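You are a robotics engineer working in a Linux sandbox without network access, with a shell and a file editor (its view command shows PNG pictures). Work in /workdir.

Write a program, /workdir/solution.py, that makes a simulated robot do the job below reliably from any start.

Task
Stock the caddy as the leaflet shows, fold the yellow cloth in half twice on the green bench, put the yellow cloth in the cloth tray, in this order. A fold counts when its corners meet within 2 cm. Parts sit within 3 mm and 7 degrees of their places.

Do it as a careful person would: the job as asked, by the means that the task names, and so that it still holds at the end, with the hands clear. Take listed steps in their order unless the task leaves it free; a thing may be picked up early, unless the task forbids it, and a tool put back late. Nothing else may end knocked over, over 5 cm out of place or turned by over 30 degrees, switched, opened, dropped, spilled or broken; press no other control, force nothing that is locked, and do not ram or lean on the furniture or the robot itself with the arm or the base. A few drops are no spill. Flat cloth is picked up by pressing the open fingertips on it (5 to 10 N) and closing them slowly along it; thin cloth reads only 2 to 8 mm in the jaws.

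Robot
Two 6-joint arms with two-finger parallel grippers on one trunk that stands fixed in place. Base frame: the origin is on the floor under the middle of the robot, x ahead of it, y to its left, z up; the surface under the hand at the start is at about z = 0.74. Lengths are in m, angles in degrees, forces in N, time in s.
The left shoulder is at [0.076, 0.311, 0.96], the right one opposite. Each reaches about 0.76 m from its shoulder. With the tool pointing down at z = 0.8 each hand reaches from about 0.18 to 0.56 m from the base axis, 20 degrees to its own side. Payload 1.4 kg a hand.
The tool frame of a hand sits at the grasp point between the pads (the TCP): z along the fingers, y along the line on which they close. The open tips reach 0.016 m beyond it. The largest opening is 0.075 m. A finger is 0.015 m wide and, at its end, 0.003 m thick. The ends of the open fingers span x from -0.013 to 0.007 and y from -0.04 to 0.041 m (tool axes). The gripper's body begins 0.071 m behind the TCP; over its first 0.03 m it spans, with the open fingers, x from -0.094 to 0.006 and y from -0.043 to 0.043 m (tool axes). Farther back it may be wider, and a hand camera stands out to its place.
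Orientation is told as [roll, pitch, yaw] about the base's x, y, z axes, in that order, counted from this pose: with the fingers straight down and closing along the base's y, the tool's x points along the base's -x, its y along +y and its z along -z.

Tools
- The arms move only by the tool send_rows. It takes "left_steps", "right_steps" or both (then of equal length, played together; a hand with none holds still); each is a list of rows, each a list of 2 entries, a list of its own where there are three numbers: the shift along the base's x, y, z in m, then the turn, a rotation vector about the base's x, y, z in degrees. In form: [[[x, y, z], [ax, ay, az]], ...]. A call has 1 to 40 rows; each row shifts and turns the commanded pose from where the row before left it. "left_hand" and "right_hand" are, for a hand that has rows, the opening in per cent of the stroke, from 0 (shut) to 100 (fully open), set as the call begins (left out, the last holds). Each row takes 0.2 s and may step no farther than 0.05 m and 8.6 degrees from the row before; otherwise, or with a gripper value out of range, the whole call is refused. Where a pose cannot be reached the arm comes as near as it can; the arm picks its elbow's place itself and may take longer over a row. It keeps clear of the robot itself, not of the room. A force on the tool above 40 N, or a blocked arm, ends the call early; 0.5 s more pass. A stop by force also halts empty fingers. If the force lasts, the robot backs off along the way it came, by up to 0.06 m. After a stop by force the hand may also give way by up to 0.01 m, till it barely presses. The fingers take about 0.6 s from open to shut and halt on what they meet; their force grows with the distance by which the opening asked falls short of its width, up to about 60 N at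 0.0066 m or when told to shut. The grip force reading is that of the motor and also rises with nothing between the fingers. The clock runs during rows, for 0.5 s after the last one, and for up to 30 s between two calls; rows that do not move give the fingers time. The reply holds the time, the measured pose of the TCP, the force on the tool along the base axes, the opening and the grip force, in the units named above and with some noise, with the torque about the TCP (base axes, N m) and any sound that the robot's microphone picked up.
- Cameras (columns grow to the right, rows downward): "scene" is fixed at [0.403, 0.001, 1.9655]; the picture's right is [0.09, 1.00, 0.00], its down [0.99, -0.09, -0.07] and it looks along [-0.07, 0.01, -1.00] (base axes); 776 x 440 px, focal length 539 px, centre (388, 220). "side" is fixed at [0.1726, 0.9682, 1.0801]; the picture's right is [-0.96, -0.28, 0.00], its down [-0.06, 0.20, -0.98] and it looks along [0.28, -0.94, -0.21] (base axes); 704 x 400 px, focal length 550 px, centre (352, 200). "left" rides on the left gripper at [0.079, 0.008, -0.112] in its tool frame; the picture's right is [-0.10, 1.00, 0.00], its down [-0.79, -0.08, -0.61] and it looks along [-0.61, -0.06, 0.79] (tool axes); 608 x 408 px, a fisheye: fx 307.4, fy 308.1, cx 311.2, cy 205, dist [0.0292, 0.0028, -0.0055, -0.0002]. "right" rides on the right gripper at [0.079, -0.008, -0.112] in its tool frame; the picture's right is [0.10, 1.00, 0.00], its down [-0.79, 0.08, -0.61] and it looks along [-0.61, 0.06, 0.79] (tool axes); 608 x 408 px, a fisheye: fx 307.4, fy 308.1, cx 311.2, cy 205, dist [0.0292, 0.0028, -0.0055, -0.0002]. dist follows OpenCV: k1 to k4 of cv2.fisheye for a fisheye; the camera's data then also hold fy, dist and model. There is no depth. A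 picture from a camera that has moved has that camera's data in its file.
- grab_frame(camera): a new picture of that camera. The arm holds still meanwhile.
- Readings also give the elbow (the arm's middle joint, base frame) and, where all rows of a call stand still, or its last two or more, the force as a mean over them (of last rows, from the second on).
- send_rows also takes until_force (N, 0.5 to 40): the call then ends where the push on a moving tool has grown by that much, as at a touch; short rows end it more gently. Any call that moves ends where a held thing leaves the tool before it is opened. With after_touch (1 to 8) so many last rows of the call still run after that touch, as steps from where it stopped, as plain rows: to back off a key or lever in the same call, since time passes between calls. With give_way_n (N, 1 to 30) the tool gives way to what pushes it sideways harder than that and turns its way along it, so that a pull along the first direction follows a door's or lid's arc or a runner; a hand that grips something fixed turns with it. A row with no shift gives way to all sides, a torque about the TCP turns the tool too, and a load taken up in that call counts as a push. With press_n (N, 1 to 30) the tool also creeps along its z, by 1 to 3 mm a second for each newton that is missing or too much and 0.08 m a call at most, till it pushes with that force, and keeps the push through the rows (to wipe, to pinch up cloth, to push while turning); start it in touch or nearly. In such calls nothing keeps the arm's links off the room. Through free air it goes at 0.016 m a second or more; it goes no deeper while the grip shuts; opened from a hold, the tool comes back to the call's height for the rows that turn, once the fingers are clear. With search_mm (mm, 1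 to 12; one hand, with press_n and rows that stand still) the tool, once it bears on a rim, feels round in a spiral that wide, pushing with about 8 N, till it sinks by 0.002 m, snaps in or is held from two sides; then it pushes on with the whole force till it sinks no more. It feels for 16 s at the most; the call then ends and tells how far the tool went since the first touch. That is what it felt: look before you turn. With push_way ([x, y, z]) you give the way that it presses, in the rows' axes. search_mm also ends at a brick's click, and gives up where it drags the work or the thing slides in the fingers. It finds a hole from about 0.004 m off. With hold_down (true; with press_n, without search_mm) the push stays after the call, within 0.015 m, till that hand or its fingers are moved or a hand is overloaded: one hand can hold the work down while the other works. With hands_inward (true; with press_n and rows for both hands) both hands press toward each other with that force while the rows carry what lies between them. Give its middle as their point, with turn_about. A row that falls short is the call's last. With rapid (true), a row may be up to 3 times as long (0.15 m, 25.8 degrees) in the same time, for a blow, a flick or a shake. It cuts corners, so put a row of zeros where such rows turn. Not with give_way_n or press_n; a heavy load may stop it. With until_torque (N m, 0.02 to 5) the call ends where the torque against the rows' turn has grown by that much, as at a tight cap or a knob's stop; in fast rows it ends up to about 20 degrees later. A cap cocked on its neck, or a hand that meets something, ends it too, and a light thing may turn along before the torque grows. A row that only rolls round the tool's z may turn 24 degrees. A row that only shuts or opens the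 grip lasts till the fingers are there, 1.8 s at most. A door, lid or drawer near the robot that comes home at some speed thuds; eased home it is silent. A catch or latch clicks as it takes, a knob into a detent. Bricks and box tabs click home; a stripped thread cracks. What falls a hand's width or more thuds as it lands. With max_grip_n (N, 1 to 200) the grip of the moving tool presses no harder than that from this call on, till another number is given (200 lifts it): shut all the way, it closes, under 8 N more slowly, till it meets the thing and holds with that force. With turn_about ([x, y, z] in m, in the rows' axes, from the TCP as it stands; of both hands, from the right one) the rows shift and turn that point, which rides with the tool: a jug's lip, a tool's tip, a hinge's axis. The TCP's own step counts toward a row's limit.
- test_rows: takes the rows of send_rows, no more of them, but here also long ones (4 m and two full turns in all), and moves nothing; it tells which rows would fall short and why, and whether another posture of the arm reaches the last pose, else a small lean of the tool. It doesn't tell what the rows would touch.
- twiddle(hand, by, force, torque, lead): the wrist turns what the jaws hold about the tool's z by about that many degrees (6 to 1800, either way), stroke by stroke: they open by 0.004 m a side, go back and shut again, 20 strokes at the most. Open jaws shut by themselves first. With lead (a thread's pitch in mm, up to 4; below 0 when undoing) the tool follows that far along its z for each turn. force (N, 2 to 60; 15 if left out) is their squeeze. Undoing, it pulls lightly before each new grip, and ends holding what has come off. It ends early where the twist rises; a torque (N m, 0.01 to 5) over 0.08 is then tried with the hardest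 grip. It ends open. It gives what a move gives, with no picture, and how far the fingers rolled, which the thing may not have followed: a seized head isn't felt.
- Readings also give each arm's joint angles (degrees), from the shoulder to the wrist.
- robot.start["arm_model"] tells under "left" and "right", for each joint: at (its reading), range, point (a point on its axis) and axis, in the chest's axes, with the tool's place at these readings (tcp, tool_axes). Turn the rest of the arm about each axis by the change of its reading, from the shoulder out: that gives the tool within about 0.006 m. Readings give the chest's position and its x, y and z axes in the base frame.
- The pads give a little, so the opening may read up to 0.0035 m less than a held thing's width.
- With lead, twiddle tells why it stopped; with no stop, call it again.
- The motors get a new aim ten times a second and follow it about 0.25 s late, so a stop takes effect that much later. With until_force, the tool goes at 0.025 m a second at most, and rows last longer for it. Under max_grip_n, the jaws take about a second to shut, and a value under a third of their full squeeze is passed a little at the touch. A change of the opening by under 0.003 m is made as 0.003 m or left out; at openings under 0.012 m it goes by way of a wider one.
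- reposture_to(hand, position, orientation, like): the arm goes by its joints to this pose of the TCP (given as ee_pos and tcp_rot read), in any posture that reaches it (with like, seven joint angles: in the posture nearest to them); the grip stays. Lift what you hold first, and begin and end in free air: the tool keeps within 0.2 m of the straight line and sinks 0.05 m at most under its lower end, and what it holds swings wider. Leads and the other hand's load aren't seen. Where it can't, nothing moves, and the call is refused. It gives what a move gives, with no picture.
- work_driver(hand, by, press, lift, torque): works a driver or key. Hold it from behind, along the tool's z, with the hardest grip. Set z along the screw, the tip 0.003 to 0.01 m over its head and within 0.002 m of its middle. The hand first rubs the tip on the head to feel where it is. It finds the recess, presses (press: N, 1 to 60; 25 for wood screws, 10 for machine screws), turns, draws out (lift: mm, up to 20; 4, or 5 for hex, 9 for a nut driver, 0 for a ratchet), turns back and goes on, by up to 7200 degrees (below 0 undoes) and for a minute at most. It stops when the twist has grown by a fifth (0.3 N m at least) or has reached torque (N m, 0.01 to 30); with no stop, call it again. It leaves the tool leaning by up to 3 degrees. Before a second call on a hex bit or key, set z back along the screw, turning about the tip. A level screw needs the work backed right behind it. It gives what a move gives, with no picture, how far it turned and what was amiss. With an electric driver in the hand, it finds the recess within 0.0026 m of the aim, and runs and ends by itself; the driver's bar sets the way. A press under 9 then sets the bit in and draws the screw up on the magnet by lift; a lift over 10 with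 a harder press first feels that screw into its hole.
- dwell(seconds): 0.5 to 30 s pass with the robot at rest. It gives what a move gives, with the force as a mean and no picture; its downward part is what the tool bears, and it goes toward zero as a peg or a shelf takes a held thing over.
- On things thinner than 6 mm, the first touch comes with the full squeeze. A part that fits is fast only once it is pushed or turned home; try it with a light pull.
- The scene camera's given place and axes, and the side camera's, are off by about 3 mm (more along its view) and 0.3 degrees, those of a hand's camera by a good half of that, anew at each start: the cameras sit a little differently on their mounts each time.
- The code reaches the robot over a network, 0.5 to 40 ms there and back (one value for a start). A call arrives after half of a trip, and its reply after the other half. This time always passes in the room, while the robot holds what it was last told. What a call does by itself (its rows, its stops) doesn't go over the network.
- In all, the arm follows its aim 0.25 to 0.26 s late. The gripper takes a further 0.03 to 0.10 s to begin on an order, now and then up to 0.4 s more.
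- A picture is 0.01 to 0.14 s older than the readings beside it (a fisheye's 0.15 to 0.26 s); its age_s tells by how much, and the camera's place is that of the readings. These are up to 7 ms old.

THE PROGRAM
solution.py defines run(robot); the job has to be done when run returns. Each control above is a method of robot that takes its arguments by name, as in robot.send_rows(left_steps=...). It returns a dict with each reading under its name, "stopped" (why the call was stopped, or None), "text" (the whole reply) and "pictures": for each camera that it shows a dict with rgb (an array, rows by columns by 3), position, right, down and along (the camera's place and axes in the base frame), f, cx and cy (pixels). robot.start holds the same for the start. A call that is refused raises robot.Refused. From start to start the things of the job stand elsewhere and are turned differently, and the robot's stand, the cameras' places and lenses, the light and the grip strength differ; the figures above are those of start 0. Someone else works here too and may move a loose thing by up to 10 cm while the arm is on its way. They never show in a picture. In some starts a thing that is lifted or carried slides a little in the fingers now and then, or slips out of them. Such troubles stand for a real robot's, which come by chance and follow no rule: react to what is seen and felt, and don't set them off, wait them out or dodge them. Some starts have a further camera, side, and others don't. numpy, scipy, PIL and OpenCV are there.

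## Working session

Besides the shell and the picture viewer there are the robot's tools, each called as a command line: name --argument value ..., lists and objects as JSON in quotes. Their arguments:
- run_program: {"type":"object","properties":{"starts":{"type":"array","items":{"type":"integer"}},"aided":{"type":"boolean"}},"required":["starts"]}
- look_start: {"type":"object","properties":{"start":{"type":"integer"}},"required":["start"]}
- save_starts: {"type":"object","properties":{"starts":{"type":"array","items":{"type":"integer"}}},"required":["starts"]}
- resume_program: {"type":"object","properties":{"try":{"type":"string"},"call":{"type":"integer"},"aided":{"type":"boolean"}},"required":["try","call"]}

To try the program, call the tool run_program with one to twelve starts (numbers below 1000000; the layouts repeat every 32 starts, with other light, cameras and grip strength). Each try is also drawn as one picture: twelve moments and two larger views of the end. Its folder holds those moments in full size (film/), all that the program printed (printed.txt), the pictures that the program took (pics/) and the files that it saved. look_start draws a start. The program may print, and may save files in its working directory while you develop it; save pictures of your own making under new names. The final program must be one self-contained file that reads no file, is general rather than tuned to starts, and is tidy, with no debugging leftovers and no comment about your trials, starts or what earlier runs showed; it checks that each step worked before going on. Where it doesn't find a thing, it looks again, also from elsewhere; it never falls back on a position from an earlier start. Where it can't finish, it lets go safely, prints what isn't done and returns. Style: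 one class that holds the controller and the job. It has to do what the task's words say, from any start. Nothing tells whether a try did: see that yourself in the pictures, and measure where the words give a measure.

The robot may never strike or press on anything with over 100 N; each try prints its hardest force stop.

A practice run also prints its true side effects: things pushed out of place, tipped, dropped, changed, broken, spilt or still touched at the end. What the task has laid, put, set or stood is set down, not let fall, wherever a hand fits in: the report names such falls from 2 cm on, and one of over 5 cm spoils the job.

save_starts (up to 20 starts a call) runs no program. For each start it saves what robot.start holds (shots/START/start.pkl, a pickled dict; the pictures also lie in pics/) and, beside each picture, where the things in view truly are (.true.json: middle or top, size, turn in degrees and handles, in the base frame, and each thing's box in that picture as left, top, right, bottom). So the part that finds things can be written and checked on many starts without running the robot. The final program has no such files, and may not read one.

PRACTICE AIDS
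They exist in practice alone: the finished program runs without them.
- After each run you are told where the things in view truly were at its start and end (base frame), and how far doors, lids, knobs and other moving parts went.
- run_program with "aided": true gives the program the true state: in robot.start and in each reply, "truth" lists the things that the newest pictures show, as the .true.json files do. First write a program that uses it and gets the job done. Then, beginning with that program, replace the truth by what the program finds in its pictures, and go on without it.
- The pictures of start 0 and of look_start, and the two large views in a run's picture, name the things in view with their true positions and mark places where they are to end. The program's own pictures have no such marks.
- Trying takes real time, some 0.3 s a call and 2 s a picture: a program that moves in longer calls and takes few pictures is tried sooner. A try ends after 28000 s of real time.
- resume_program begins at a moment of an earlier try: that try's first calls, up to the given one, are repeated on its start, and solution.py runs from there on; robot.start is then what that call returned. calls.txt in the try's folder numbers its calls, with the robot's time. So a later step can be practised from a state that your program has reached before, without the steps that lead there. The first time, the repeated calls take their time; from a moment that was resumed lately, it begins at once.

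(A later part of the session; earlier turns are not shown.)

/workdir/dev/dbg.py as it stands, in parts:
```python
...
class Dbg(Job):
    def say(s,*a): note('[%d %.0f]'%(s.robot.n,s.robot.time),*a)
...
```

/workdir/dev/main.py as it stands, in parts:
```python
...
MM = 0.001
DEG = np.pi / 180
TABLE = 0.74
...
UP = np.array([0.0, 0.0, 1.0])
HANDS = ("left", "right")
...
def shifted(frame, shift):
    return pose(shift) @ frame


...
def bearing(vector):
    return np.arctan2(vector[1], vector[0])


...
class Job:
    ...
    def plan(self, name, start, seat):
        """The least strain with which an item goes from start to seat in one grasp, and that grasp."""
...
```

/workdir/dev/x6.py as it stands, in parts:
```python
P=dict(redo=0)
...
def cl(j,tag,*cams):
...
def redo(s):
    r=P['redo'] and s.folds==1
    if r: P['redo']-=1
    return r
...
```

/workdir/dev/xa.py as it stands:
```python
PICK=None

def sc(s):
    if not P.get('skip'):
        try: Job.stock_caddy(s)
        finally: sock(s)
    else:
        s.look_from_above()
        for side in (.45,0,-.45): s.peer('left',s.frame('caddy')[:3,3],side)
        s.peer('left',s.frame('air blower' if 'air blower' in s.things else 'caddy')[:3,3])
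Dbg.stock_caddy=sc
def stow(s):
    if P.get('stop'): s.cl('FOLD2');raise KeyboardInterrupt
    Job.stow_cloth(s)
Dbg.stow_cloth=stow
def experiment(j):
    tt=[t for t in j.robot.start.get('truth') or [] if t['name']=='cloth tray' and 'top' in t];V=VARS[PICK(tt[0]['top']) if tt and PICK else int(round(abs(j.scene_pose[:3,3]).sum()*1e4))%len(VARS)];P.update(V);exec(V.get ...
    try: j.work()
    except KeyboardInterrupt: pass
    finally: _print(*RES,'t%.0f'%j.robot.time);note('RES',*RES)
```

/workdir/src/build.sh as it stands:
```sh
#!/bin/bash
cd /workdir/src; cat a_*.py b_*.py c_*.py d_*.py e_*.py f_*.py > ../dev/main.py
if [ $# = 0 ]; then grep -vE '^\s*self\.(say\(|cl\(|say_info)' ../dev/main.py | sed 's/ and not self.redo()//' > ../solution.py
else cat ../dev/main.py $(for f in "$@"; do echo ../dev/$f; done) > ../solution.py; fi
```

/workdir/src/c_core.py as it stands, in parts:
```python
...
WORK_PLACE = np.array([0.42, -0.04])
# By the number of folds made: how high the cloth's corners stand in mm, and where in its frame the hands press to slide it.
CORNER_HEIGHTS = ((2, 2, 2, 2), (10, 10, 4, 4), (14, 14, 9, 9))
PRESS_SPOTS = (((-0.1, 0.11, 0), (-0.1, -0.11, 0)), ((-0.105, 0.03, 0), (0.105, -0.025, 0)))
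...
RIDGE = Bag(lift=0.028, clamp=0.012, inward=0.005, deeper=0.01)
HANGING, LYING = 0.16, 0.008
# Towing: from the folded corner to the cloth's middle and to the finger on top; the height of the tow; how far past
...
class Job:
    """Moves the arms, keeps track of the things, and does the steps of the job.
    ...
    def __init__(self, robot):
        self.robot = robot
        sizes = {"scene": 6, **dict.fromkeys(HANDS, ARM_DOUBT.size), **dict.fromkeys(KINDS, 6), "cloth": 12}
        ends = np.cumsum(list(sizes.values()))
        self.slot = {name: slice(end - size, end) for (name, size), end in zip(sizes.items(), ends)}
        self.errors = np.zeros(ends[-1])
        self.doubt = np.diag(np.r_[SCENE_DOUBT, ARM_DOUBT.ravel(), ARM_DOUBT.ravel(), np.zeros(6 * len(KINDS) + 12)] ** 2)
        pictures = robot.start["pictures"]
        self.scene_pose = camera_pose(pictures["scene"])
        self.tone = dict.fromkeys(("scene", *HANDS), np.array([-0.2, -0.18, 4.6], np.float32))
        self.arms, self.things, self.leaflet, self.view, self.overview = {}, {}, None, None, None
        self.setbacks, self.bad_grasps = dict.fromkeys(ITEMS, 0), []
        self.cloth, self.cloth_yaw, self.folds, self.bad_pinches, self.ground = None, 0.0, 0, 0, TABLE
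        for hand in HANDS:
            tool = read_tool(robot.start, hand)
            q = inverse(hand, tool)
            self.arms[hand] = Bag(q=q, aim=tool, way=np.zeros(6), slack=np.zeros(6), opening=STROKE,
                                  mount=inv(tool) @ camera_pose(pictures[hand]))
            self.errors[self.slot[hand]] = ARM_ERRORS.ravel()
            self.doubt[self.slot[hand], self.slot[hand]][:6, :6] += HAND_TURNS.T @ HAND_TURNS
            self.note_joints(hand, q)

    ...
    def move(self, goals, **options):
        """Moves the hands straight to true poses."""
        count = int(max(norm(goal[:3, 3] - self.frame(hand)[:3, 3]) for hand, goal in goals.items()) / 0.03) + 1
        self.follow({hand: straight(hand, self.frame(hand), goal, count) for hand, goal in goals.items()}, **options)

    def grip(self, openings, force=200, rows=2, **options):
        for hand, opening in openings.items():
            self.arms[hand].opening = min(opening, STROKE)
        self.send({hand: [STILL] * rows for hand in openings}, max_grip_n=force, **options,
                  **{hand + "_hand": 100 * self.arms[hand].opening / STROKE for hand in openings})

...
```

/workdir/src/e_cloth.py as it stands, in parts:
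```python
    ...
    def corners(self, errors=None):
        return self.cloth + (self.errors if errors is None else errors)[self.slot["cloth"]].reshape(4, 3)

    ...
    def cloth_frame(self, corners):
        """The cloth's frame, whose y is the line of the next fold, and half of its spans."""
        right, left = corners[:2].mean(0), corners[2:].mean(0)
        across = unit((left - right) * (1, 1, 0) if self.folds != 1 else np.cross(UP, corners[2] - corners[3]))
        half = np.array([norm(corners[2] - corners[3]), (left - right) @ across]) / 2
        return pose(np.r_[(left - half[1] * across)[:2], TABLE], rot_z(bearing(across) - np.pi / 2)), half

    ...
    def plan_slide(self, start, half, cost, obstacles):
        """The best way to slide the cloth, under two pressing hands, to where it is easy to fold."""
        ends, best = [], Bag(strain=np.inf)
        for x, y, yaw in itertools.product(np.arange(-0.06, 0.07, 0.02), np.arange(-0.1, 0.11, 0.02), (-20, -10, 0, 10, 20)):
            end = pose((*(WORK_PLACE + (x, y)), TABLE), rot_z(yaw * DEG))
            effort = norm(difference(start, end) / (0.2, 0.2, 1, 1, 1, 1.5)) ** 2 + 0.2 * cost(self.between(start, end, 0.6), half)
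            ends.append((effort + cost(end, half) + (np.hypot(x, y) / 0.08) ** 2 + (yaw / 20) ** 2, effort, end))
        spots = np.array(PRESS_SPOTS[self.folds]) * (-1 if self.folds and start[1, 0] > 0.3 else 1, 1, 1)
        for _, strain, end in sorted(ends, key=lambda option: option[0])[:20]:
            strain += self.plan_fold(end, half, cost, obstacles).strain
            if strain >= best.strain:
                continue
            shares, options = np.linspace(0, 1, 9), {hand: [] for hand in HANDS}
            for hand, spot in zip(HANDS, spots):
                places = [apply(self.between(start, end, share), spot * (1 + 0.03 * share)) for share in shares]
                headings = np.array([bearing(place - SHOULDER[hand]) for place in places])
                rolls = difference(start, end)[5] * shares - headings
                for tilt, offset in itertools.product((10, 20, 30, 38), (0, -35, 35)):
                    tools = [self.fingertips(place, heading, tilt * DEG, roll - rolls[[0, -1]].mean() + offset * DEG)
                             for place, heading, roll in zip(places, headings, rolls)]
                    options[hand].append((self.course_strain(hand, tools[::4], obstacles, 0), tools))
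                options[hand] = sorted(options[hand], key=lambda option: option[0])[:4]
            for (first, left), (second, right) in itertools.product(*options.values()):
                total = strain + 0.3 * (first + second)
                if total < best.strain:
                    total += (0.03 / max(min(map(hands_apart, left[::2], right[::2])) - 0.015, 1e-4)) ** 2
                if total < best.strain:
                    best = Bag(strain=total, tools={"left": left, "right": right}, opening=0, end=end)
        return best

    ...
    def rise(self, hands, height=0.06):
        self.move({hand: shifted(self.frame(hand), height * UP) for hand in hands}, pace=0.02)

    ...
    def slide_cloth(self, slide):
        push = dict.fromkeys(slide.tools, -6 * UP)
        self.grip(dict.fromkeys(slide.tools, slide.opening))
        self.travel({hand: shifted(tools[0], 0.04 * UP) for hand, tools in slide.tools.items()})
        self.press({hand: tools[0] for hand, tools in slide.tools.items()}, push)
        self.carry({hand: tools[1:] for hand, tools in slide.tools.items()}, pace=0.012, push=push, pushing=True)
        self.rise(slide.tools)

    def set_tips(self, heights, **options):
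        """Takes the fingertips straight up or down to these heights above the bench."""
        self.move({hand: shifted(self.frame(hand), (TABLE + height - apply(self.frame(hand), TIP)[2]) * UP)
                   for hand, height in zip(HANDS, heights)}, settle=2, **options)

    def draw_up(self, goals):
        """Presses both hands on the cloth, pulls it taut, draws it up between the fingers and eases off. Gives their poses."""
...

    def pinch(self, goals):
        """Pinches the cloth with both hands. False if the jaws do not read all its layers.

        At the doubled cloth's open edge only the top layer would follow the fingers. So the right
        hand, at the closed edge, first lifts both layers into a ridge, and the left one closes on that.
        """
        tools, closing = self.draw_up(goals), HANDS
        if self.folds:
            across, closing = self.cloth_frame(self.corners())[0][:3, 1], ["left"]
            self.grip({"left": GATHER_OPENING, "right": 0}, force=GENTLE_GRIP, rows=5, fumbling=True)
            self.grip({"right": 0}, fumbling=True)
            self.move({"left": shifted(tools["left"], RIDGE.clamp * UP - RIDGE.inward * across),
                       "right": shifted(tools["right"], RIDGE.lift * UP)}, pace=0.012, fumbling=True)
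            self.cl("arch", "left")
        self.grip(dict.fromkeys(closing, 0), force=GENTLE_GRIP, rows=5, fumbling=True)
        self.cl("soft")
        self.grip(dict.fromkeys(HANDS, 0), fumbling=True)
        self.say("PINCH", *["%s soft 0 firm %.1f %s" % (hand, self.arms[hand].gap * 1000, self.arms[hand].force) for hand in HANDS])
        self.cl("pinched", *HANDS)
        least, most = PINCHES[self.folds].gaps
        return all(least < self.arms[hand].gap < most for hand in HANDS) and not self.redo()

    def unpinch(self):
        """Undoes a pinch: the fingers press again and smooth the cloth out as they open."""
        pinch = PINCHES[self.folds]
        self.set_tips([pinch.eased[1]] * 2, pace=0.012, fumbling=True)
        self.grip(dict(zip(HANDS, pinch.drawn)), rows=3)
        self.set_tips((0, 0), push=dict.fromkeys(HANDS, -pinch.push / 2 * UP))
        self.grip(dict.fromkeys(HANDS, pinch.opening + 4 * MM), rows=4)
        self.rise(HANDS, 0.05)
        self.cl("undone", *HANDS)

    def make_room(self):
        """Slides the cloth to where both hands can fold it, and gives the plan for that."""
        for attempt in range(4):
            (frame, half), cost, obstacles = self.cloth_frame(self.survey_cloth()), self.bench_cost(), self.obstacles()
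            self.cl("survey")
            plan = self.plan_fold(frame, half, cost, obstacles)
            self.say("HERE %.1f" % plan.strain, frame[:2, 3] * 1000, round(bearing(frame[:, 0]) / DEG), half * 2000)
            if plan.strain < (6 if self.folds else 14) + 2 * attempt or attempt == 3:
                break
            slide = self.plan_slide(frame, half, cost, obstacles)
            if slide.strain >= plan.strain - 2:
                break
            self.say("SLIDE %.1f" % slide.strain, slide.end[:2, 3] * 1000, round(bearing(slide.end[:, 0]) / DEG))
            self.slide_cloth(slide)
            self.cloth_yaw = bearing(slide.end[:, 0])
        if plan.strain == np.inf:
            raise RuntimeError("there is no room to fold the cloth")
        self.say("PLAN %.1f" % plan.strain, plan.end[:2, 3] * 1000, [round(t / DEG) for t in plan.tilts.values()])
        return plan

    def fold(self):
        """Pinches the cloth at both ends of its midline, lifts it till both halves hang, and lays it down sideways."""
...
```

View /workdir/v/b.png

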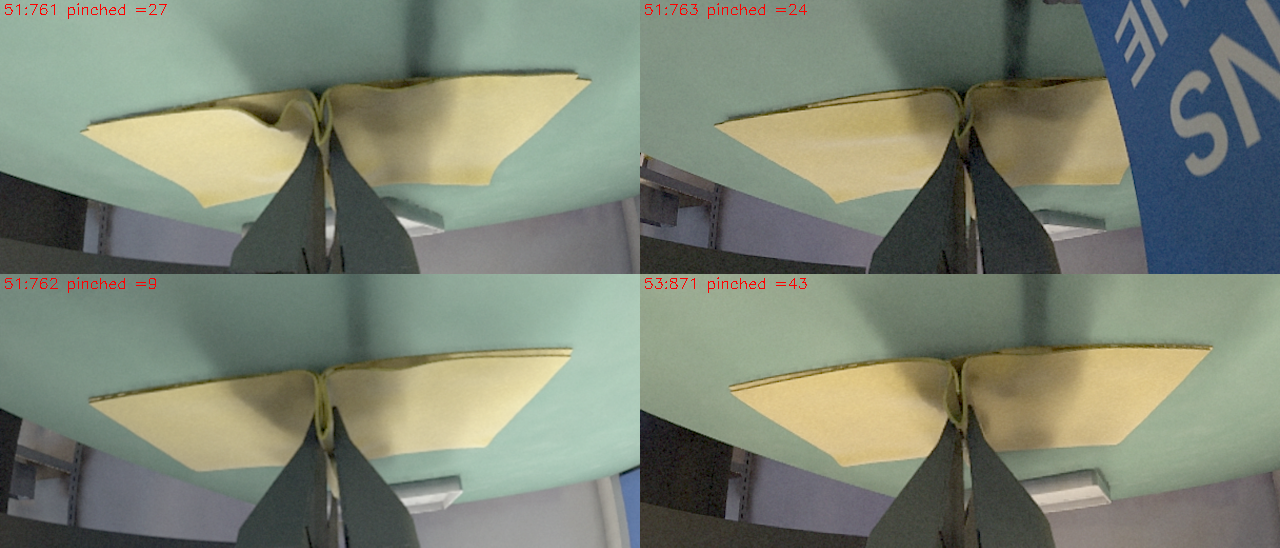

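View /workdir/v/a.png

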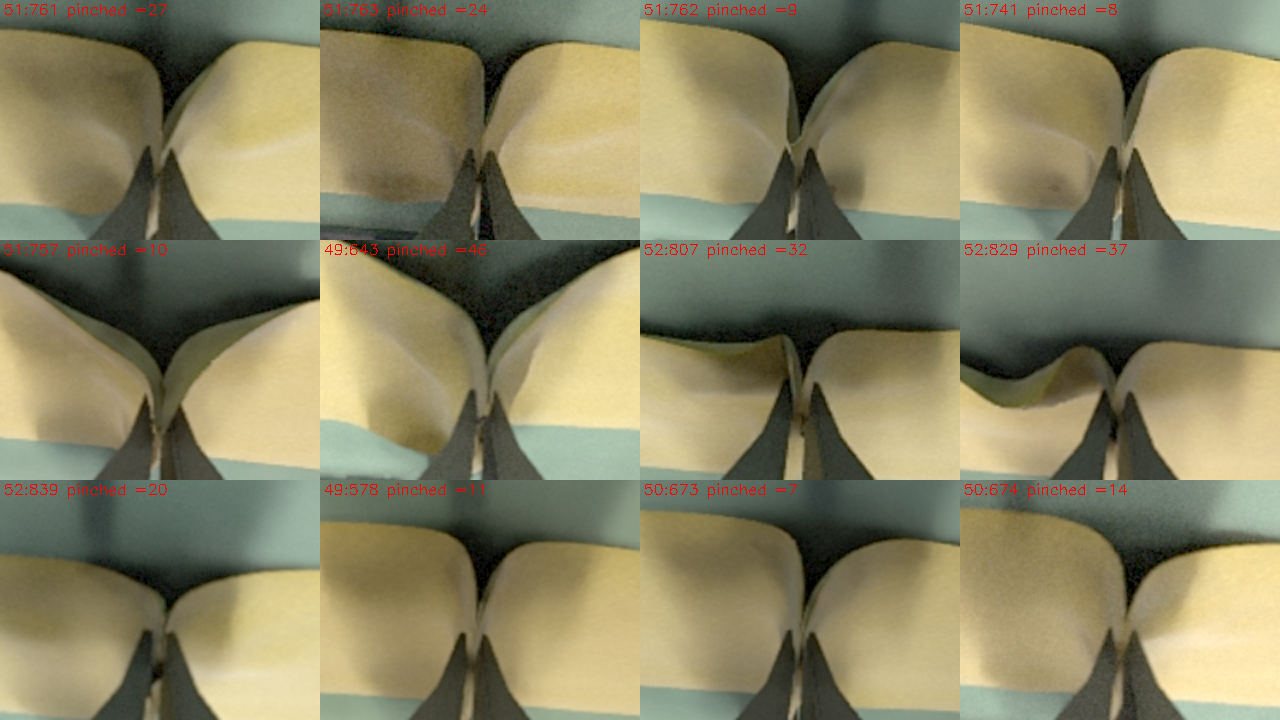

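```bash
cd /workdir/dev; for r in 036 037 038 039 040 041 042 043 044 045 046 047 048; do echo == $r; grep -h "^VAR" ../runs/${r}_*/log.txt | sort | uniq -c | cut -c1-260; done; OMP_NUM_THREADS=1 timeout 200 python tab6.py 043 044 045 046 | cut -c1-200
```

```text
== 036
      2 VAR {'edge': 'corner', 'arm': 0.105, 'diag': 45, 'launch': 0.295, 'deep': 0.034}
      2 VAR {'edge': 0}
      3 VAR {'high': 0.036}
      2 VAR {'high': 0.07, 'roll3': (45, 30, 15)}
      3 VAR {}
== 037
      6 VAR {'tent': (0.016, 0.027), 'inset': ((0.014, 0.014), (0.018, 0.008))}
      6 VAR {'tent': (0.016, 0.027), 'inset': ((0.014, 0.014), (0.018, 0.024))}
== 038
      1 VAR {'name': 'C', 'drop': 'air'}
      1 VAR {'name': 'C', 'drop': 'fin'}
      1 VAR {'name': 'C', 'off': ('swa', 3, 0)}
      1 VAR {'name': 'C'}
      1 VAR {'name': 'E', 'w': (0.046, 0.075), 'tent': ((0.016, 0.016), (0.024, 0.028)), 'lift': ((0.005, 0.005), (0.007, 0.007)), 'drop': 'dro'}
      1 VAR {'name': 'E', 'w': (0.046, 0.075), 'tent': ((0.016, 0.016), (0.024, 0.028)), 'lift': ((0.005, 0.005), (0.007, 0.007)), 'drop': 'swa'}
      1 VAR {'name': 'E', 'w': (0.046, 0.075), 'tent': ((0.016, 0.016), (0.024, 0.028)), 'lift': ((0.005, 0.005), (0.007, 0.007)), 'off': ('tis', 2.5, 1)}
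      1 VAR {'name': 'E', 'w': (0.046, 0.075), 'tent': ((0.016, 0.016), (0.024, 0.028)), 'lift': ((0.005, 0.005), (0.007, 0.007))}
      1 VAR {'name': 'R', 'redo': 1, 'drop': 'ins'}
      1 VAR {'name': 'R', 'redo': 1, 'drop': 'tis'}
      1 VAR {'name': 'R', 'redo': 1, 'off': ('fin', 0, 3)}
      1 VAR {'name': 'R', 'redo': 1}
== 039
      1 VAR {'only': 1, 'sq': 10, 'off': ('ins', 0, -2.5)}
      1 VAR {'only': 1, 'sq': 10, 'off': ('swa', 3, 0)}
      1 VAR {'only': 1, 'sq': 17, 'off': ('air', 4.5, 0)}
      4 VAR {'only': 1, 'sq': 17}
      1 VAR {'only': 1, 'sq': 25, 'off': ('air', 0, 4.5)}
      1 VAR {'only': 1, 'sq': 25, 'off': ('tis', 2.5, 1)}
      3 VAR {'only': 1, 'sq': 25}
== 040
== 041
     12 VAR {'only': 1, 'trials': (2,)}
== 042
     12 VAR {}
== 043
== 044
     12 VAR {'skip': 1, 'stop': 1, 'name': 'E'}
== 045
      1 VAR {'skip': 1, 'stop': 1, 'inset': ((0.014, 0.014), (0.021, 0.024)), 'name': 'F', 'tent': ((0.016, 0.016), (0.013, 0.028)), 'lift': ((0.005, 0.005), (0.003, 0.007))}
      4 VAR {'skip': 1, 'stop': 1, 'inset': ((0.014, 0.014), (0.021, 0.024)), 'name': 'G', 'tent': ((0.016, 0.016), (0.024, 0.028)), 'lift': ((0.005, 0.005), (0.0035, 0.007)), 'firm': (200, 15)}
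      7 VAR {'skip': 1, 'stop': 1, 'inset': ((0.014, 0.014), (0.021, 0.024)), 'name': 'H', 'tent': ((0.016, 0.016), (0.0, 0.028)), 'lift': ((0.005, 0.005), (0.002, 0.007))}
== 046
     12 VAR {'skip': 1, 'stop': 1, 'inset': ((0.014, 0.014), (0.015, 0.024)), 'name': 'A', 'w': (0.046, 0.046), 'tent': ((0.016, 0.016), (0.02, 0.027)), 'lift': ((0.005, 0.005), (0.004, 0.007))}
== 047
      1 VAR {'name': 'A', 'show': 1}
== 048
044:353 E    L 298 299 t 31 24 ( 0  0) g 3.8 3.5 z [32 33 14 36] F   7,  2  32,-17  11, -2 =36
044:354 E    L 299 299 t 27 26 (-1  1) g 4.0 3.0 z [35 35 17 43] F   2,  0  27,-10   5,  4 =29
044:355 E    L 297 297 t 28 27 (-1 -1) g 3.9 3.0 z [34 34 21 40] F   1,  0  25,-14   7, -1 =28
044:359 E    L 298 299 t 25 28 ( 0  0) g 3.4 4.2 z [33 34 15 38] F   1,  4  25,-19   6, -2 =34
044:362 E    L 298 298 t 23 31 ( 0 -1) g 3.9 5.7 z [32 34 27 38] F  15, -0  28,-15  21, -6 =31
044:371 E    L 296 297 t 29 26 ( 0 -2) g 3.2 3.5 z [26 13 19 34] F  17, -9  18,-11   4,  4 =21
044:381 E    L 297 298 t 26 26 ( 1 -1) g 4.2 3.6 z [35 38 34 42] F  -1,  5   7, -2   4,  2 =10
044:387 E    L 298 299 t 24 31 ( 1 -1) g 4.3 3.8 z [36 20 40 44] F  24,-14   7, -3   8, -2 =28
044:391 E    L 298 297 t 26 31 (-1 -2) g 4.0 3.1 z [42 46 26 46] F   3,  8  27, -3   8,  8 =27
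044:394 E    L 297 297 t 26 30 ( 0 -1) g 4.6 3.0 z [32 32 31 39] F   3, 13   9,  4   3,  9 =13
044:403 E    L 297 299 t 27 27 (-0  0) g 3.4 3.6 z [24 27  7 30] F   1,  3  27, -4   6, 13 =27
044:413 E    L 299 298 t 27 27 ( 0 -0) g 3.4 3.4 z [34 32 23 42] F   3,  3  17, -4   1,  9 =20
045:417 G    L 299 299 t 30 26 (-0 -2) s 30 26 (-0 -2) g 4.1 4.9 z [47 43 29 47] F   8,  3  24, 18  11, 17 =30
045:418 H    L 299 299 t 26 28 (-0 -0) s 30 27 (-4 -0) g 3.4 3.7 z [33 18 41 45] F  20,-10   0,  2   1,  4 =24
045:419 H    L 298 297 t 28 25 (-1  0) s 32 24 (-5  0) g 3.4 3.6 z [39 19 41 44] F  23,-14   9,  1   9,  1 =26
045:423 H    L 299 298 t 34 33 ( 0  0) s 34 31 (-1 -1) g 4.4 3.4 z [33 33 35 40] F   8,  1  10, -2   8, -1 =10
045:445 H    L 299 299 t 30 24 ( 0 -1) s 30 21 ( 0 -2) g 4.6 3.6 z [36 39 24 44] F   1,  2  18, -9   0,  3 =22
045:449 G    L 299 298 t 30 25 (-1 -3) s 26 27 (-1 -3) g 4.2 11.4 z [31 32 22 40] F   6,  3  20, -3   7, 10 =20
045:451 H    L 298 299 t 31 29 ( 0  0) s 30 23 ( 0  1) g 5.0 3.4 z [42 46 35 49] F   4,  1  19,-20   9, -8 =27
045:455 H    L 297 298 t 28 27 (-0  1) s 35 27 ( 0 -0) g 4.6 3.4 z [35 35 27 40] F   6,  6  18,-11   7,  3 =21
045:477 H    L 298 298 t 30 23 ( 0 -0) s 30 24 ( 0 -2) g 4.7 3.4 z [33 33 23 42] F   2,  3  18, -6   3,  7 =19
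045:483 G    L 297 298 t 27 29 (-0 -1) s 30 34 ( 1 -2) g 4.5 4.0 z [34 35 29 44] F   7,  1  18, -3   5, 14 =21
045:487 G    L 298 297 t 25 27 (-1  0) s 26 32 ( 0 -6) g 4.0 3.8 z [38 38 27 46] F   7, -0  21,-11   4,  1 =24
045:509 F    L 299 299 t 27 27 ( 0 -1) s 29 26 ( 0 -3) g 4.2 6.5 z [36 37 20 42] F  11,  5  34,  1  16, 16 =34
046:513 A    L 298 299 t 15 11 ( 0 -0) s 16 14 ( 0  0) g 5.5 3.0 z [15 15 14 24] F   3,  2   6, -0  -1,  5 =8
046:514 A    L 298 298 t 16 15 ( 1  0) s 17 15 ( 1 -1) g 3.6 2.8 z [18 18 18 30] F   3,  1   8, -1  -2,  6 =12
046:515 A    L 298 299 t 15 14 ( 0 -0) s 31 18 (-11 -5) g 2.3 2.6 z [35  2  5 36] F  44,-31  45,-30  18, -7 =54
046:519 A    L 298 298 t 16 13 ( 0  0) s 15 16 ( 0  0) g 3.3 3.0 z [22 21 22 30] F   4,  2   7, -0   1,  5 =8
046:522 A    L 297 297 t 12 15 ( 0 -1) s 16 19 (-1 -3) g 2.2 2.9 z [17 17 25 35] F   7,  1   4,  8   1, 13 =14
046:531 A    L 299 298 t 13 20 ( 1 -2) s 11 21 ( 0 -1) g 2.7 2.7 z [16 15 18 26] F   5,  1  10, -3   4,  2 =11
046:541 A    L 299 299 t 16 13 ( 0 -1) s 20 13 ( 0  0) g 2.6 2.9 z [19 22 30 34] F   7,  1   5,  5   5,  4 =8
046:545 A    L 298 299 t 15 17 ( 1 -2) s 13 16 ( 1  1) g 2.9 2.2 z [18 19 18 29] F   5,  3   8, -1   1,  4 =9
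046:546 A    L 298 298 t 15 16 ( 1  0) s 14 18 ( 1  1) g 3.5 2.9 z [19 17 21 25] F   8, -3   8,  2   6,  0 =9
046:547 A    L 297 299 t 18 10 ( 0  1) s 13 15 ( 1  1) g 3.2 2.9 z [19 20 18 29] F   2,  1   6, -4  -2,  2 =10
046:551 A    L 296 297 t 13 17 ( 1  1) s 12 17 ( 1  1) g 3.6 3.4 z [16 16 20 26] F   5,  2   9, 17   8, 19 =21
046:554 A    L 297 298 t 12 15 ( 1  0) s 14 16 ( 0  0) g 2.7 4.9 z [20 18  9 28] F   8, -0  22,-14   8, -2 =25
```

```bash
cd /workdir/dev; grep -n "ridge" e_cloth_50.txt c_core_50.txt | cut -c1-260; grep -n "def cloth_patch" -A32 ../src/b_vision.py; grep -n "def look_from_above" -A22 ../src/d_caddy.py
```

```text
e_cloth_50.txt:232:            self.move({"left": shifted(tools["left"], P["ridge"][1] * UP - P["inward"] * frame[:3, 1]),
e_cloth_50.txt:233:                       "right": shifted(tools["right"], P["ridge"][0] * UP)}, pace=0.012, fumbling=True)
e_cloth_50.txt:280:            lower = frame @ pose(-P["ridge"][2] * UP)
e_cloth_50.txt:282:            return lower @ self.fold_grasp(hand, plan.tilts[hand] - P["ridge"][3] * DEG, width + stretch - P["inward"] + P["ridge"][4])
e_cloth_50.txt:296:        first = shifted(fold, (0.015 + self.folds * P["ridge"][0]) * UP)
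c_core_50.txt:21:P = dict(flap=0, ridge=(0.045, 0.021, 0.014, 5, 0.002), inward=0.005, lean=0.6, pace=0.004, entry=((4.5, 18, 1), (4.5, 6, 1), (4, -2, 1), (-3, -4.5, 1), (-4, -7, 0.85), (-3.5, -10, 0.4), (-1.5, -13, 0)),
294:def cloth_patch(view):
295-    """The yellow cloth on the bench: its area, the points of its outline with their normals, and which are in clear view."""
296-    cell = CELL / 2
297-    yellow, places = table_map(view, likeness(view.tones, "yellow", view.shade), TABLE + MM, cell)
298-    clear = table_map(view, view.clear, TABLE + MM, cell)[0] > 0.99
299-    patch = cv2.morphologyEx(((yellow > 0.5) & clear).astype(np.uint8), cv2.MORPH_CLOSE, np.ones((3, 3), np.uint8))
300-    contours = cv2.findContours(patch, cv2.RETR_EXTERNAL, cv2.CHAIN_APPROX_NONE)[0]
301-    areas = np.array([cv2.contourArea(contour) * cell ** 2 for contour in contours])
302-    if areas.max(initial=0) < 0.001:
303-        return None
304-    kept = np.flatnonzero(areas > (0.5 if view.fisheye is None else 0.05) * areas.max())
305-    columns, rows = np.concatenate([contours[k][:, 0] for k in kept]).T
306-    free = cv2.erode(clear.astype(np.uint8), np.ones((5, 5), np.uint8))[rows, columns] > 0
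307-    slopes = np.gradient(cv2.GaussianBlur(patch.astype(np.float32), (0, 0), 2))
308-    normals = -unit(np.c_[slopes[0][rows, columns], slopes[1][rows, columns], np.zeros(len(rows))])
309-    return Bag(area=areas[kept].sum(), rim=places[rows, columns] + cell / 2 * normals, normals=normals, free=free)
310-
311-
312-def corners_of(patch):
313-    """The corners of the box round a patch of cloth, anticlockwise from the near right one."""
314-    box = np.c_[cv2.boxPoints(cv2.minAreaRect(patch.rim[:, :2].astype(np.float32))), [TABLE] * 4]
315-    return box[np.argsort([wrap(bearing(corner - box.mean(0))) for corner in box])]
4:    def look_from_above(self):
5-        """Parks the arms and brings all that the scene camera shows up to date."""
6-        self.park(*HANDS)
7-        seen = self.look("scene")
8-        for name in KINDS:
9-            if name in self.things and name not in seen and self.things[name].parent is None:
10-                self.find(name, within=0.14) or self.find(name)
11-            elif name not in self.things:
12-                self.find(name)
13-            if name == "tray" and self.leaflet is None:
14-                self.leaflet = find_leaflet(self.view, self.bodies())
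15-                mask_out(self.view, [] if self.leaflet is None else [self.leaflet])
16-        self.overview = self.view
17-
18-    def search_for(self, name):
19-        """Finds a thing that is not where it was: from above, then with a hand from several sides."""
20-        hand = "right" if name == "tray" else "left"
21-        last = self.frame(name)[:3, 3] if name in self.things else None
22-        if name in ITEMS:
23-            self.things.pop(name, None)
24-        if not self.children(hand):
25-            self.look_from_above()
26-            if name in self.view.seen or name in ITEMS and self.find(name, lying=True):
```

```bash
cd /workdir/dev; awk '/^F1/{f=1} f' ../runs/051_start763/log.txt | grep -v SIGHT | cut -c1-200 | head -50; grep -n "CLOTH\|PINCH\|TEXT" ../runs/051_start760/log.txt | awk -F: '$1>150' | cut -c1-250 | head -24
```

```text
F1 [0, -1, -2] [-3, -1, -2]
[224 326] HERE inf [ 434.2 -168. ] -90 [300.7 150.8]
[224 326] SLIDE 7.0 [ 400. -120.] 0
[232 358] look scene 1.3s cad 0.76/0.67/0.6; tra 0.81/0.81/0.3; tis 0.89/0.86/0.9; dro 0.69/0.43/0.6; air 0.84/0.78/1.1; fin 0.85/0.78/1.3; swa 0.90/0.89/0.5
[232 358] CLOTH survey [[259, -36, 741], [556, -68, 741], [557, -71, 743], [260, -36, 743]] top 0.746
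F1 [0, -1, -2] [-3, -1, -2]
[232 358] HERE 7.8 [ 404.1 -123.8] -7 [302.1 149. ]
[232 358] PLAN 7.8 [389.  -81.7] [35, 35]
[236 370] look left 1.7s 
[237 370] look right 1.9s tis 0.77/0.71/1.6; air 0.83/0.78/3.7
[239 372] look left 1.7s tis 0.88/0.76/1.0
[240 372] look right 2.2s cad 0.72/0.49/2.6; air 0.94/0.93/0.3
[242 374] look left 1.6s tis 0.71/0.67/2.0
[243 374] look right 1.6s cad 0.73/0.49/2.5
[245 379] CLOTH touch [[260, -36, 741], [556, -68, 741], [557, -71, 743], [260, -36, 743]] l [410, -66, 741] roll -0.5 d [-153, 145, 146, -153] r [394, -174, 740] roll 0.7 d [150, -148, -149, 150] top
[246 383] CLOTH tent [[274, -36, 741], [545, -67, 741], [545, -70, 743], [275, -37, 743]] top 0.757
[247 385] CLOTH eased [[270, -36, 741], [549, -67, 741], [549, -71, 743], [270, -37, 743]] top 0.759
[251 390] CLOTH arch [[268, -41, 741], [545, -77, 741], [544, -80, 743], [269, -41, 743]] top 0.778
[252 395] CLOTH soft [[278, -37, 741], [538, -71, 742], [527, -65, 743], [290, -35, 743]] top 0.779
[253 396] PINCH left soft 0 firm 3.2 [ 2.5 -1.4  0.4] right soft 0 firm 2.6 [ 1.3 -0.7 -1.8]
[255 396] CLOTH pinched [[278, -37, 741], [538, -71, 742], [527, -65, 743], [290, -35, 743]] l [409, -75, 752] roll -0.1 d [-134, 128, 116, -123] r [395, -172, 768] roll 0.4 d [132, -130, -118, 121] t
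[258 402] CLOTH lifted [[591, -34, 754], [614, -36, 759], [622, -29, 779], [573, -31, 769]] top 0.91
[260 409] CLOTH laid [[537, -31, 741], [536, -30, 747], [520, -17, 746], [516, -18, 741]] top 0.769
[265 419] look scene 1.3s cad 0.75/0.67/0.6; tra 0.81/0.81/0.2; tis 0.87/0.84/1.0; dro 0.65/0.43/0.6; air 0.84/0.78/1.2; fin 0.86/0.78/1.6; swa 0.91/0.89/0.7
[265 419] SPANS [158.6 153.4]
PRINT Done: fold the cloth in half twice.
[267 421] look scene 1.1s cad 0.76/0.68/0.6; tra 0.81/0.81/0.2; tis 0.88/0.85/0.9; dro 0.69/0.43/0.6; air 0.84/0.78/1.4; fin 0.88/0.79/1.4; swa 0.91/0.90/0.6
[267 421] CLOTH FOLD2 [[537, -32, 741], [537, -31, 747], [521, -18, 746], [517, -19, 741]] top 0.769
  S FOLD2 [[6, 10, -3], [5, 10, 3], [-6, -8, 2], [-5, -12, -3]] 24 top 0.769
[267 421] HERE inf [450.1 -85.5] 40
[267 421] SLIDE 1.8 [ 483.  -208.4] 78
[274 439] look scene 1.3s cad 0.76/0.68/0.5; tra 0.81/0.81/0.2; tis 0.87/0.84/0.9; dro 0.68/0.43/0.8; air 0.84/0.78/1.2; fin 0.85/0.77/1.4; swa 0.91/0.89/0.5
[274 439] CLOTH LAUNCH [[518, -103, 741], [517, -102, 747], [497, -102, 746], [494, -104, 741]] top 0.769
  S LAUNCH [[6, 10, -3], [5, 9, 3], [-5, -8, 2], [-5, -11, -3]] 24 top 0.769
[274 439] HERE 1.5 [ 478.4 -202.3] 77
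[274 439] PLAN3 1.5 (2, 1, 295, -2, 24, 30)
[277 444] look right 1.6s tra 0.64/0.64/1.2
[279 445] look right 1.7s tra 0.58/0.58/1.0
[281 447] look right 1.8s cad 0.79/0.37/0.7; tra 0.58/0.58/1.2
[282 449] CLOTH touch [[518, -103, 741], [517, -102, 747], [497, -102, 746], [494, -104, 741]] r [451, -290, 744] roll 7.7 d [195, 197, 192, 189] top 0.769
  S touch [[6, 10, -3], [5, 10, 3], [-5, -8, 2], [-5, -11, -3]] 24 top 0.769
[288 456] PINCH 3.1
[289 456] CLOTH pinched [[523, -101, 741], [523, -101, 747], [503, -101, 746], [499, -101, 741]] r [452, -264, 744] roll 8.8 d [172, 173, 169, 167] top 0.771
  S pinched [[5, 10, -3], [5, 10, 3], [-4, -8, 2], [-6, -12, -3]] 25 top 0.771
[290 456] look scene 1.3s cad 0.75/0.67/0.4; tra 0.84/0.68/0.2; tis 0.89/0.87/0.9; dro 0.70/0.46/1.1; air 0.84/0.78/1.1; fin 0.86/0.78/1.4; swa 0.91/0.89/0.5
[292 465] CLOTH open [[465, -394, 746], [468, -398, 751], [449, -403, 751], [445, -393, 745]] top 0.774
  S open [[2, 9, -2], [7, 9, 3], [1, -10, 3], [-10, -8, -3]] 24 top 0.774
[296 472] look scene 1.2s cad 0.76/0.68/0.5; tra 0.81/0.62/0.1; tis 0.89/0.87/0.9; dro 0.67/0.44/0.6; air 0.84/0.78/1.1; fin 0.84/0.76/1.4; swa 0.91/0.90/0.5
[296 472] CLOTH TRAY [[465, -394, 746], [468, -398, 751], [449, -403, 751], [445, -393, 745]] top 0.774
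  S TRAY [[2, 9, -2], [7, 9, 3], [1, -10, 3], [-10, -8, -3]] 24 top 0.774
153:[168 240] CLOTH survey [[420, 138, 741], [405, -157, 741], [701, -157, 741], [715, 110, 741]] top 0.765
158:[175 265] CLOTH survey [[329, 166, 741], [317, -130, 741], [610, -141, 741], [624, 155, 741]] top 0.744
173:[188 284] CLOTH touch [[329, 164, 741], [316, -130, 741], [609, -143, 741], [624, 154, 741]] l [469, 149, 740] roll -0.2 d [-141, -138, 155, 155] r [454, -127, 738] roll 0.3 d [140, 138, -156, -156] top 0.743
174:[189 289] CLOTH tent [[346, 166, 741], [331, -133, 741], [594, -143, 741], [609, 155, 741]] top 0.756
175:[190 291] CLOTH eased [[339, 161, 741], [332, -136, 741], [593, -143, 741], [606, 156, 741]] top 0.757
176:[191 293] CLOTH soft [[334, 161, 741], [331, -136, 741], [595, -135, 741], [592, 163, 741]] top 0.761
177:[192 294] PINCH left soft 0 firm 2.0 [ 2.5 -0.5 -0.4] right soft 0 firm 2.0 [ 1.5  0.8 -2. ]
178:[194 294] CLOTH pinched [[334, 161, 741], [331, -136, 741], [595, -135, 741], [592, 163, 741]] l [469, 152, 749] roll -0.0 d [-135, -122, 141, 123] r [455, -127, 746] roll 0.5 d [137, 124, -140, -121] top 0.76
179:[197 300] CLOTH lifted [[593, 144, 741], [567, -151, 757], [588, -137, 762], [615, 158, 776]] top 0.903
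180:[199 307] CLOTH laid [[541, 148, 741], [514, -150, 741], [517, -133, 743], [513, 165, 741]] top 0.755
186:[206 319] CLOTH survey [[542, 147, 741], [514, -150, 741], [517, -133, 743], [514, 164, 741]] top 0.755
192:[213 344] CLOTH survey [[317, 89, 741], [614, 57, 741], [597, 60, 743], [299, 62, 741]] top 0.755
208:[226 365] CLOTH touch [[317, 89, 741], [614, 59, 741], [598, 62, 743], [300, 63, 741]] l [454, 60, 742] roll -0.2 d [-139, 159, 143, -154] r [444, -49, 741] roll -0.0 d [141, -158, -142, 155] top 0.755
209:[227 369] CLOTH tent [[328, 86, 741], [603, 66, 741], [586, 68, 743], [311, 60, 741]] top 0.757
210:[228 371] CLOTH eased [[324, 84, 741], [600, 68, 741], [583, 71, 743], [307, 57, 741]] top 0.758
211:[232 376] CLOTH arch [[324, 80, 741], [601, 36, 741], [585, 41, 743], [309, 53, 741]] top 0.777
212:[233 381] CLOTH soft [[333, 85, 741], [599, 37, 741], [585, 42, 743], [316, 58, 741]] top 0.777
213:[234 382] PINCH left soft 0 firm 3.1 [-0.3  0.   0.2] right soft 0 firm 3.1 [ 0.3 -0.3 -2.5]
214:[236 382] CLOTH pinched [[334, 85, 741], [599, 37, 741], [585, 42, 743], [317, 58, 741]] l [456, 51, 752] roll 0.5 d [-125, 143, 129, -139] r [442, -49, 764] roll 0.4 d [120, -148, -134, 135] top 0.778
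215:[239 388] CLOTH lifted [[602, 17, 745], [614, 10, 746], [616, 18, 769], [568, -5, 741]] top 0.91
216:[241 395] CLOTH laid [[549, 22, 741], [552, 17, 743], [534, 28, 745], [472, -40, 741]] top 0.764
223:[248 406] CLOTH FOLD2 [[549, 22, 741], [553, 17, 743], [535, 28, 745], [472, -41, 741]] top 0.766
229:[255 428] CLOTH LAUNCH [[640, 51, 741], [646, 49, 743], [625, 49, 745], [607, -42, 741]] top 0.766
239:[263 440] CLOTH touch [[640, 51, 741], [646, 49, 743], [625, 49, 745], [607, -42, 741]] r [532, -121, 745] roll 8.0 d [201, 202, 192, 105] top 0.761
```

```bash
cd /workdir; cp src/e_cloth.py dev/e_cloth_53.txt; cp src/c_core.py dev/c_core_53.txt; python - <<'E'
import re
p='/workdir/src/e_cloth.py';s=open(p).read()
def rep(a,b):
    global s
    assert s.count(a)==1,a
    s=s.replace(a,b)
rep('''        spots = np.array(PRESS_SPOTS[self.folds]) * (-1 if self.folds and start[1, 0] > 0.3 else 1, 1, 1)
''','''        spots, spread = SMOOTHING if self.rumpled else SLIDING[self.folds]
        spots = np.array(spots) * (-1 if self.folds and start[1, 0] > 0.3 else 1, 1, 1)
''')
rep('spot * (1 + 0.03 * share)','spot * (1 + spread * share)')
a=s.index('    def pinch(self, goals):');b=s.index('    def make_room(self):')
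s=s[:a]+'''    def pinch(self, goals):
        """Pinches the cloth with both hands. False if the jaws do not read all its layers.

        At the doubled cloth's open edge only the top layer would follow the fingers. So the right
        hand, at the closed edge, first lifts both layers into a ridge, and the left one closes on that.
        """
        tools, closing, (least, most) = self.draw_up(goals), HANDS, PINCHES[self.folds].gaps
        if self.folds:
            across, closing = self.cloth_frame(self.corners())[0][:3, 1], ["left"]
            self.grip({"left": RIDGE.opening, "right": 0}, force=GENTLE_GRIP, rows=5, fumbling=True)
            self.grip({"right": 0}, fumbling=True)
            self.cl("seed", "left")
            self.move({"left": shifted(tools["left"], RIDGE.clamp * UP - RIDGE.inward * across),
                       "right": shifted(tools["right"], RIDGE.lift * UP)}, pace=0.012, fumbling=True)
            self.cl("arch", "left")
        self.grip(dict.fromkeys(closing, 0), force=GENTLE_GRIP, rows=5, fumbling=True)
        self.cl("soft")
        gaps = [self.arms[hand].gap for hand in HANDS]
        self.grip(dict.fromkeys(HANDS, 0), fumbling=True)
        self.say("PINCH", *["%s soft %.1f firm %.1f %s" % (hand, gap * 1000, self.arms[hand].gap * 1000, self.arms[hand].force) for hand, gap in zip(HANDS, gaps)])
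        self.cl("pinched", *HANDS)
        return max(gaps) < most and min(self.arms[hand].gap for hand in HANDS) > least and not self.redo()

    def unpinch(self):
        """Undoes a pinch: the fingers press again and spread the cloth out as they open."""
        pinch = PINCHES[self.folds]
        self.set_tips([pinch.eased[1]] * 2, pace=0.012, fumbling=True)
        self.grip(dict(zip(HANDS, pinch.drawn)), rows=3)
        self.set_tips((0, 0), push=dict.fromkeys(HANDS, -pinch.push / 2 * UP))
        self.grip(dict.fromkeys(HANDS, pinch.spread), rows=4)
        self.rise(HANDS, 0.05)
        self.rumpled = self.folds > 0
        self.cl("undone", "left")

'''+s[b:]
rep('''        """Slides the cloth to where both hands can fold it, and gives the plan for that."""''','''        """Slides the cloth to where both hands can fold it, smoothing it if it is rumpled, and gives the plan for the fold."""''')
rep('''            if plan.strain < (6 if self.folds else 14) + 2 * attempt or attempt == 3:''','''            if plan.strain < (6 if self.folds else 14) + 2 * attempt and not self.rumpled or attempt == 3:''')
rep('''            if slide.strain >= plan.strain - 2:
                break
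            self.say("SLIDE %.1f" % slide.strain, slide.end[:2, 3] * 1000, round(bearing(slide.end[:, 0]) / DEG))
            self.slide_cloth(slide)
            self.cloth_yaw = bearing(slide.end[:, 0])
''','''            if slide.strain >= (np.inf if self.rumpled else plan.strain - 2):
                break
            self.say("SLIDE %.1f" % slide.strain, slide.end[:2, 3] * 1000, round(bearing(slide.end[:, 0]) / DEG))
            self.slide_cloth(slide)
            self.cloth_yaw, self.rumpled = bearing(slide.end[:, 0]), False
''')
open(p,'w').write(s)
p='/workdir/src/c_core.py';s=open(p).read()
a=s.index('# By the number of folds made');b=s.index('HANGING, LYING')
s=s[:a]+'''# By the number of folds made: how high the cloth's corners stand, in mm.
CORNER_HEIGHTS = ((2, 2, 2, 2), (10, 10, 4, 4), (14, 14, 9, 9))
# Where in the cloth's frame the hands press to slide it, and by which share they move apart on the way.
SLIDING = (((-0.1, 0.11, 0), (-0.1, -0.11, 0)), 0.03), (((-0.105, 0.03, 0), (0.105, -0.025, 0)), 0.03)
SMOOTHING = ((-0.095, 0.04, 0), (0.095, 0.04, 0)), 0.32
# The pinch for each fold, with pairs for the left and the right hand: how far in from the edge and at which tilts the
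# fingers press, how hard, to which opening they draw the cloth up, to which height they then ease off, what the jaws
# read with all layers between them, by how much the hands stretch the fold, and how far they open to undo the pinch.
PINCHES = (Bag(inset=(0.014, 0.014), tilts=(15, 22, 30, 38), push=10, opening=0.046, drawn=(0.016, 0.016), eased=(0.005, 0.005),
               gaps=(0.8 * MM, 9 * MM), stretch=0.008, spread=0.05),
           Bag(inset=(0.015, 0.024), tilts=(35,), push=12, opening=0.046, drawn=(0.024, 0.025), eased=(0.018, 0.006),
               gaps=(2.45 * MM, 8 * MM), stretch=0.003, spread=0.066))
GATHER_OPENING, GENTLE_GRIP = 0.06, 5
# The doubled cloth's ridge: how high the right hand lifts it; how wide open, how high, how much farther in and how much
# deeper the left one takes it.
RIDGE = Bag(lift=0.045, opening=0.054, clamp=0.016, inward=0.005, deeper=0.012)
'''+s[b:]
rep('''        self.cloth, self.cloth_yaw, self.folds, self.bad_pinches, self.ground = None, 0.0, 0, 0, TABLE
''','''        self.cloth, self.cloth_yaw, self.ground = None, 0.0, TABLE
        self.folds, self.bad_pinches, self.rumpled = 0, 0, False
''')
open(p,'w').write(s)
E
cat > dev/xb.py <<'E'

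def pinch(s,goals):
    if s.folds:
        k=s.trial=getattr(s,'trial',-1)+1
        T=P.get('trials',[{}]);vars(RIDGE).update(RID0);vars(RIDGE).update(T[min(k,len(T)-1)]);P['redo']=int(k<len(T)-1)
        if k<len(T): s.bad_pinches=0
        s.say('TRIAL',k,vars(RIDGE))
    return Job.pinch(s,goals)
RID0=dict(vars(RIDGE))
Dbg.pinch=pinch
E
cat > dev/v_.py <<'E'

B=dict(skip=1,stop=1)
VARS=[dict(B,name='T',trials=[{},dict(lift=.02,clamp=.01,opening=.06),{}])]
E
cd src; ./build.sh dbg.py x6.py xa.py xb.py v_.py; cd ../dev; cat fake.py | head -40
```

```text
# dry run with a fake robot: catches slips of the pen only
import sys,geo,numpy as np
exec(open('../solution.py').read())
class Fake:
    class Refused(Exception): pass
    def __init__(s,i):
        s.start=geo.load(i);s.T={h:read_tool(s.start,h) for h in HANDS};s.g=dict.fromkeys(HANDS,.075);s.t=0
        s.m={h:inv(s.T[h])@camera_pose(s.start['pictures'][h]) for h in HANDS};s.truth=[dict(v,name=k) for k,v in geo.truth(i).items()]
    def reply(s,**k):
        r=dict(stopped=None,text='',time=s.t,truth=s.truth,**k)
        for h in HANDS:
            T=forward(h,inverse(h,s.T[h]));r[h+'_ee_pos']=T[:3,3];r[h+'_tcp_rot']=Rotation.from_matrix(T[:3,:3]@FINGERS_DOWN).as_euler('xyz',degrees=True);r[h+'_finger_gap']=s.g[h];r[h+'_ft_force']=[0,0,0];r[h+'_grip_force']=0
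        return r
    def send_rows(s,**k):
        assert set(k)<={'left_steps','right_steps','left_hand','right_hand','max_grip_n','until_force','press_n','search_mm','push_way'},k
        assert len({len(k[h+'_steps']) for h in HANDS if h+'_steps' in k})==1
        for h in HANDS:
            for d,w in k.get(h+'_steps',[]):
                assert norm(d)<=.05 and norm(w)<=8.6,(d,w)
                s.T[h]=pose(s.T[h][:3,3]+d,turn(np.array(w)*DEG)@s.T[h][:3,:3])
            if h+'_hand' in k: assert 0<=k[h+'_hand']<=100;s.g[h]=max(getattr(s,'least',.004),k[h+'_hand']*.00075)
        s.t+=.5+.2*len(k.get('left_steps') or k['right_steps']);return s.reply()
    def reposture_to(s,hand,position,orientation): s.T[hand]=pose(position,Rotation.from_euler('xyz',orientation,degrees=True).as_matrix()@FINGERS_DOWN);return s.reply()
    def dwell(s,seconds): s.t+=seconds;return s.reply()
    def grab_frame(s,camera):
        p=dict(s.start['pictures'][camera])
        if camera in HANDS:
            E=forward(camera,inverse(camera,s.T[camera]))@s.m[camera];p.update(position=E[:3,3],right=E[:3,0],down=E[:3,1],along=E[:3,2],rgb=p['rgb']*0+60)
        return s.reply(pictures={camera:p})
if __name__=='__main__':
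    if 'Dbg' in globals():
        def sv(s):
            s.look_from_above();a,b=((.148,.148),(.148,.072),(.072,.072))[s.folds]
            f=pose((.44,-.03,TABLE),rot_z(s.cloth_yaw)) if s.ground==TABLE else pose(s.frame('tray')[:3,3],rot_z(s.cloth_yaw))
            if s.folds==2 and s.ground==TABLE and hasattr(s,'slid'): f=pose(s.slid[:3,3],rot_z(s.cloth_yaw))
            s.place_cloth(apply(f,[(-a,-b,0),(a,-b,0),(a,b,0),(-a,b,0)]),.01);return s.corners()
        Dbg.survey_cloth=sv
        def sl(s,p):
            Job.slide_cloth(s,p)
            if s.folds==2: s.slid=p.end
```

```bash
cd /workdir/dev; sed -n 40,60p fake.py; OMP_NUM_THREADS=1 timeout 300 python fake.py 29 2>&1 | tail -8; grep -n "TRIAL\|SLIDE\|PRINT\|Error" log.txt | cut -c1-160 | tail -20
```

```text
            if s.folds==2: s.slid=p.end
        Dbg.slide_cloth=sl
        room_map=lambda *a:(lambda p:(np.array([.395,.605])-abs(p[...,:2]-(.63,0))).min(-1))
        def lk(s,c):
            if c=='scene' and not s.things: return Job.look(s,c)
            if c=='scene' or s.view is None: s.take_picture(c)
            s.view.seen={n:Bag(quality=.8,edges=.8) for n in s.things}
            if c=='left':
                for n in s.children("left"): s.loosen(n,s.sliding_doubt(n,MM,DEG));s.things[n].quality=.8
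            return set(s.things)
        Dbg.look=lk;Dbg.sight_cloth=lambda s:set()
        def fd(s,n,*a,**k):
            t=s.robot.r.truth;t=[x for x in t if x['name']==TN[n]][0];m=t.get('centre',t.get('top'))
            if n in('caddy','tray') and Job.find(s,n): return True
            s.enter(n,None,pose((m[0],m[1],TABLE),rot_z(t.get('yaw',0)*DEG)),np.eye(6)*1e-6);return True
        Dbg.find=fd
        _pk=Dbg.pick
        def pk(s,n,g): s.robot.r.least=s.width(n,g);return _pk(s,n,g)
        Dbg.pick=pk
        _lg=Dbg.let_go
        def lg(s,*a): s.robot.r.least=.004;return _lg(s,*a)
T !the fingers did not get all layers of the cloth. !the fingers did not get all layers of the cloth. FOLD2 408 t344grep: log.txt: No such file or directory
```

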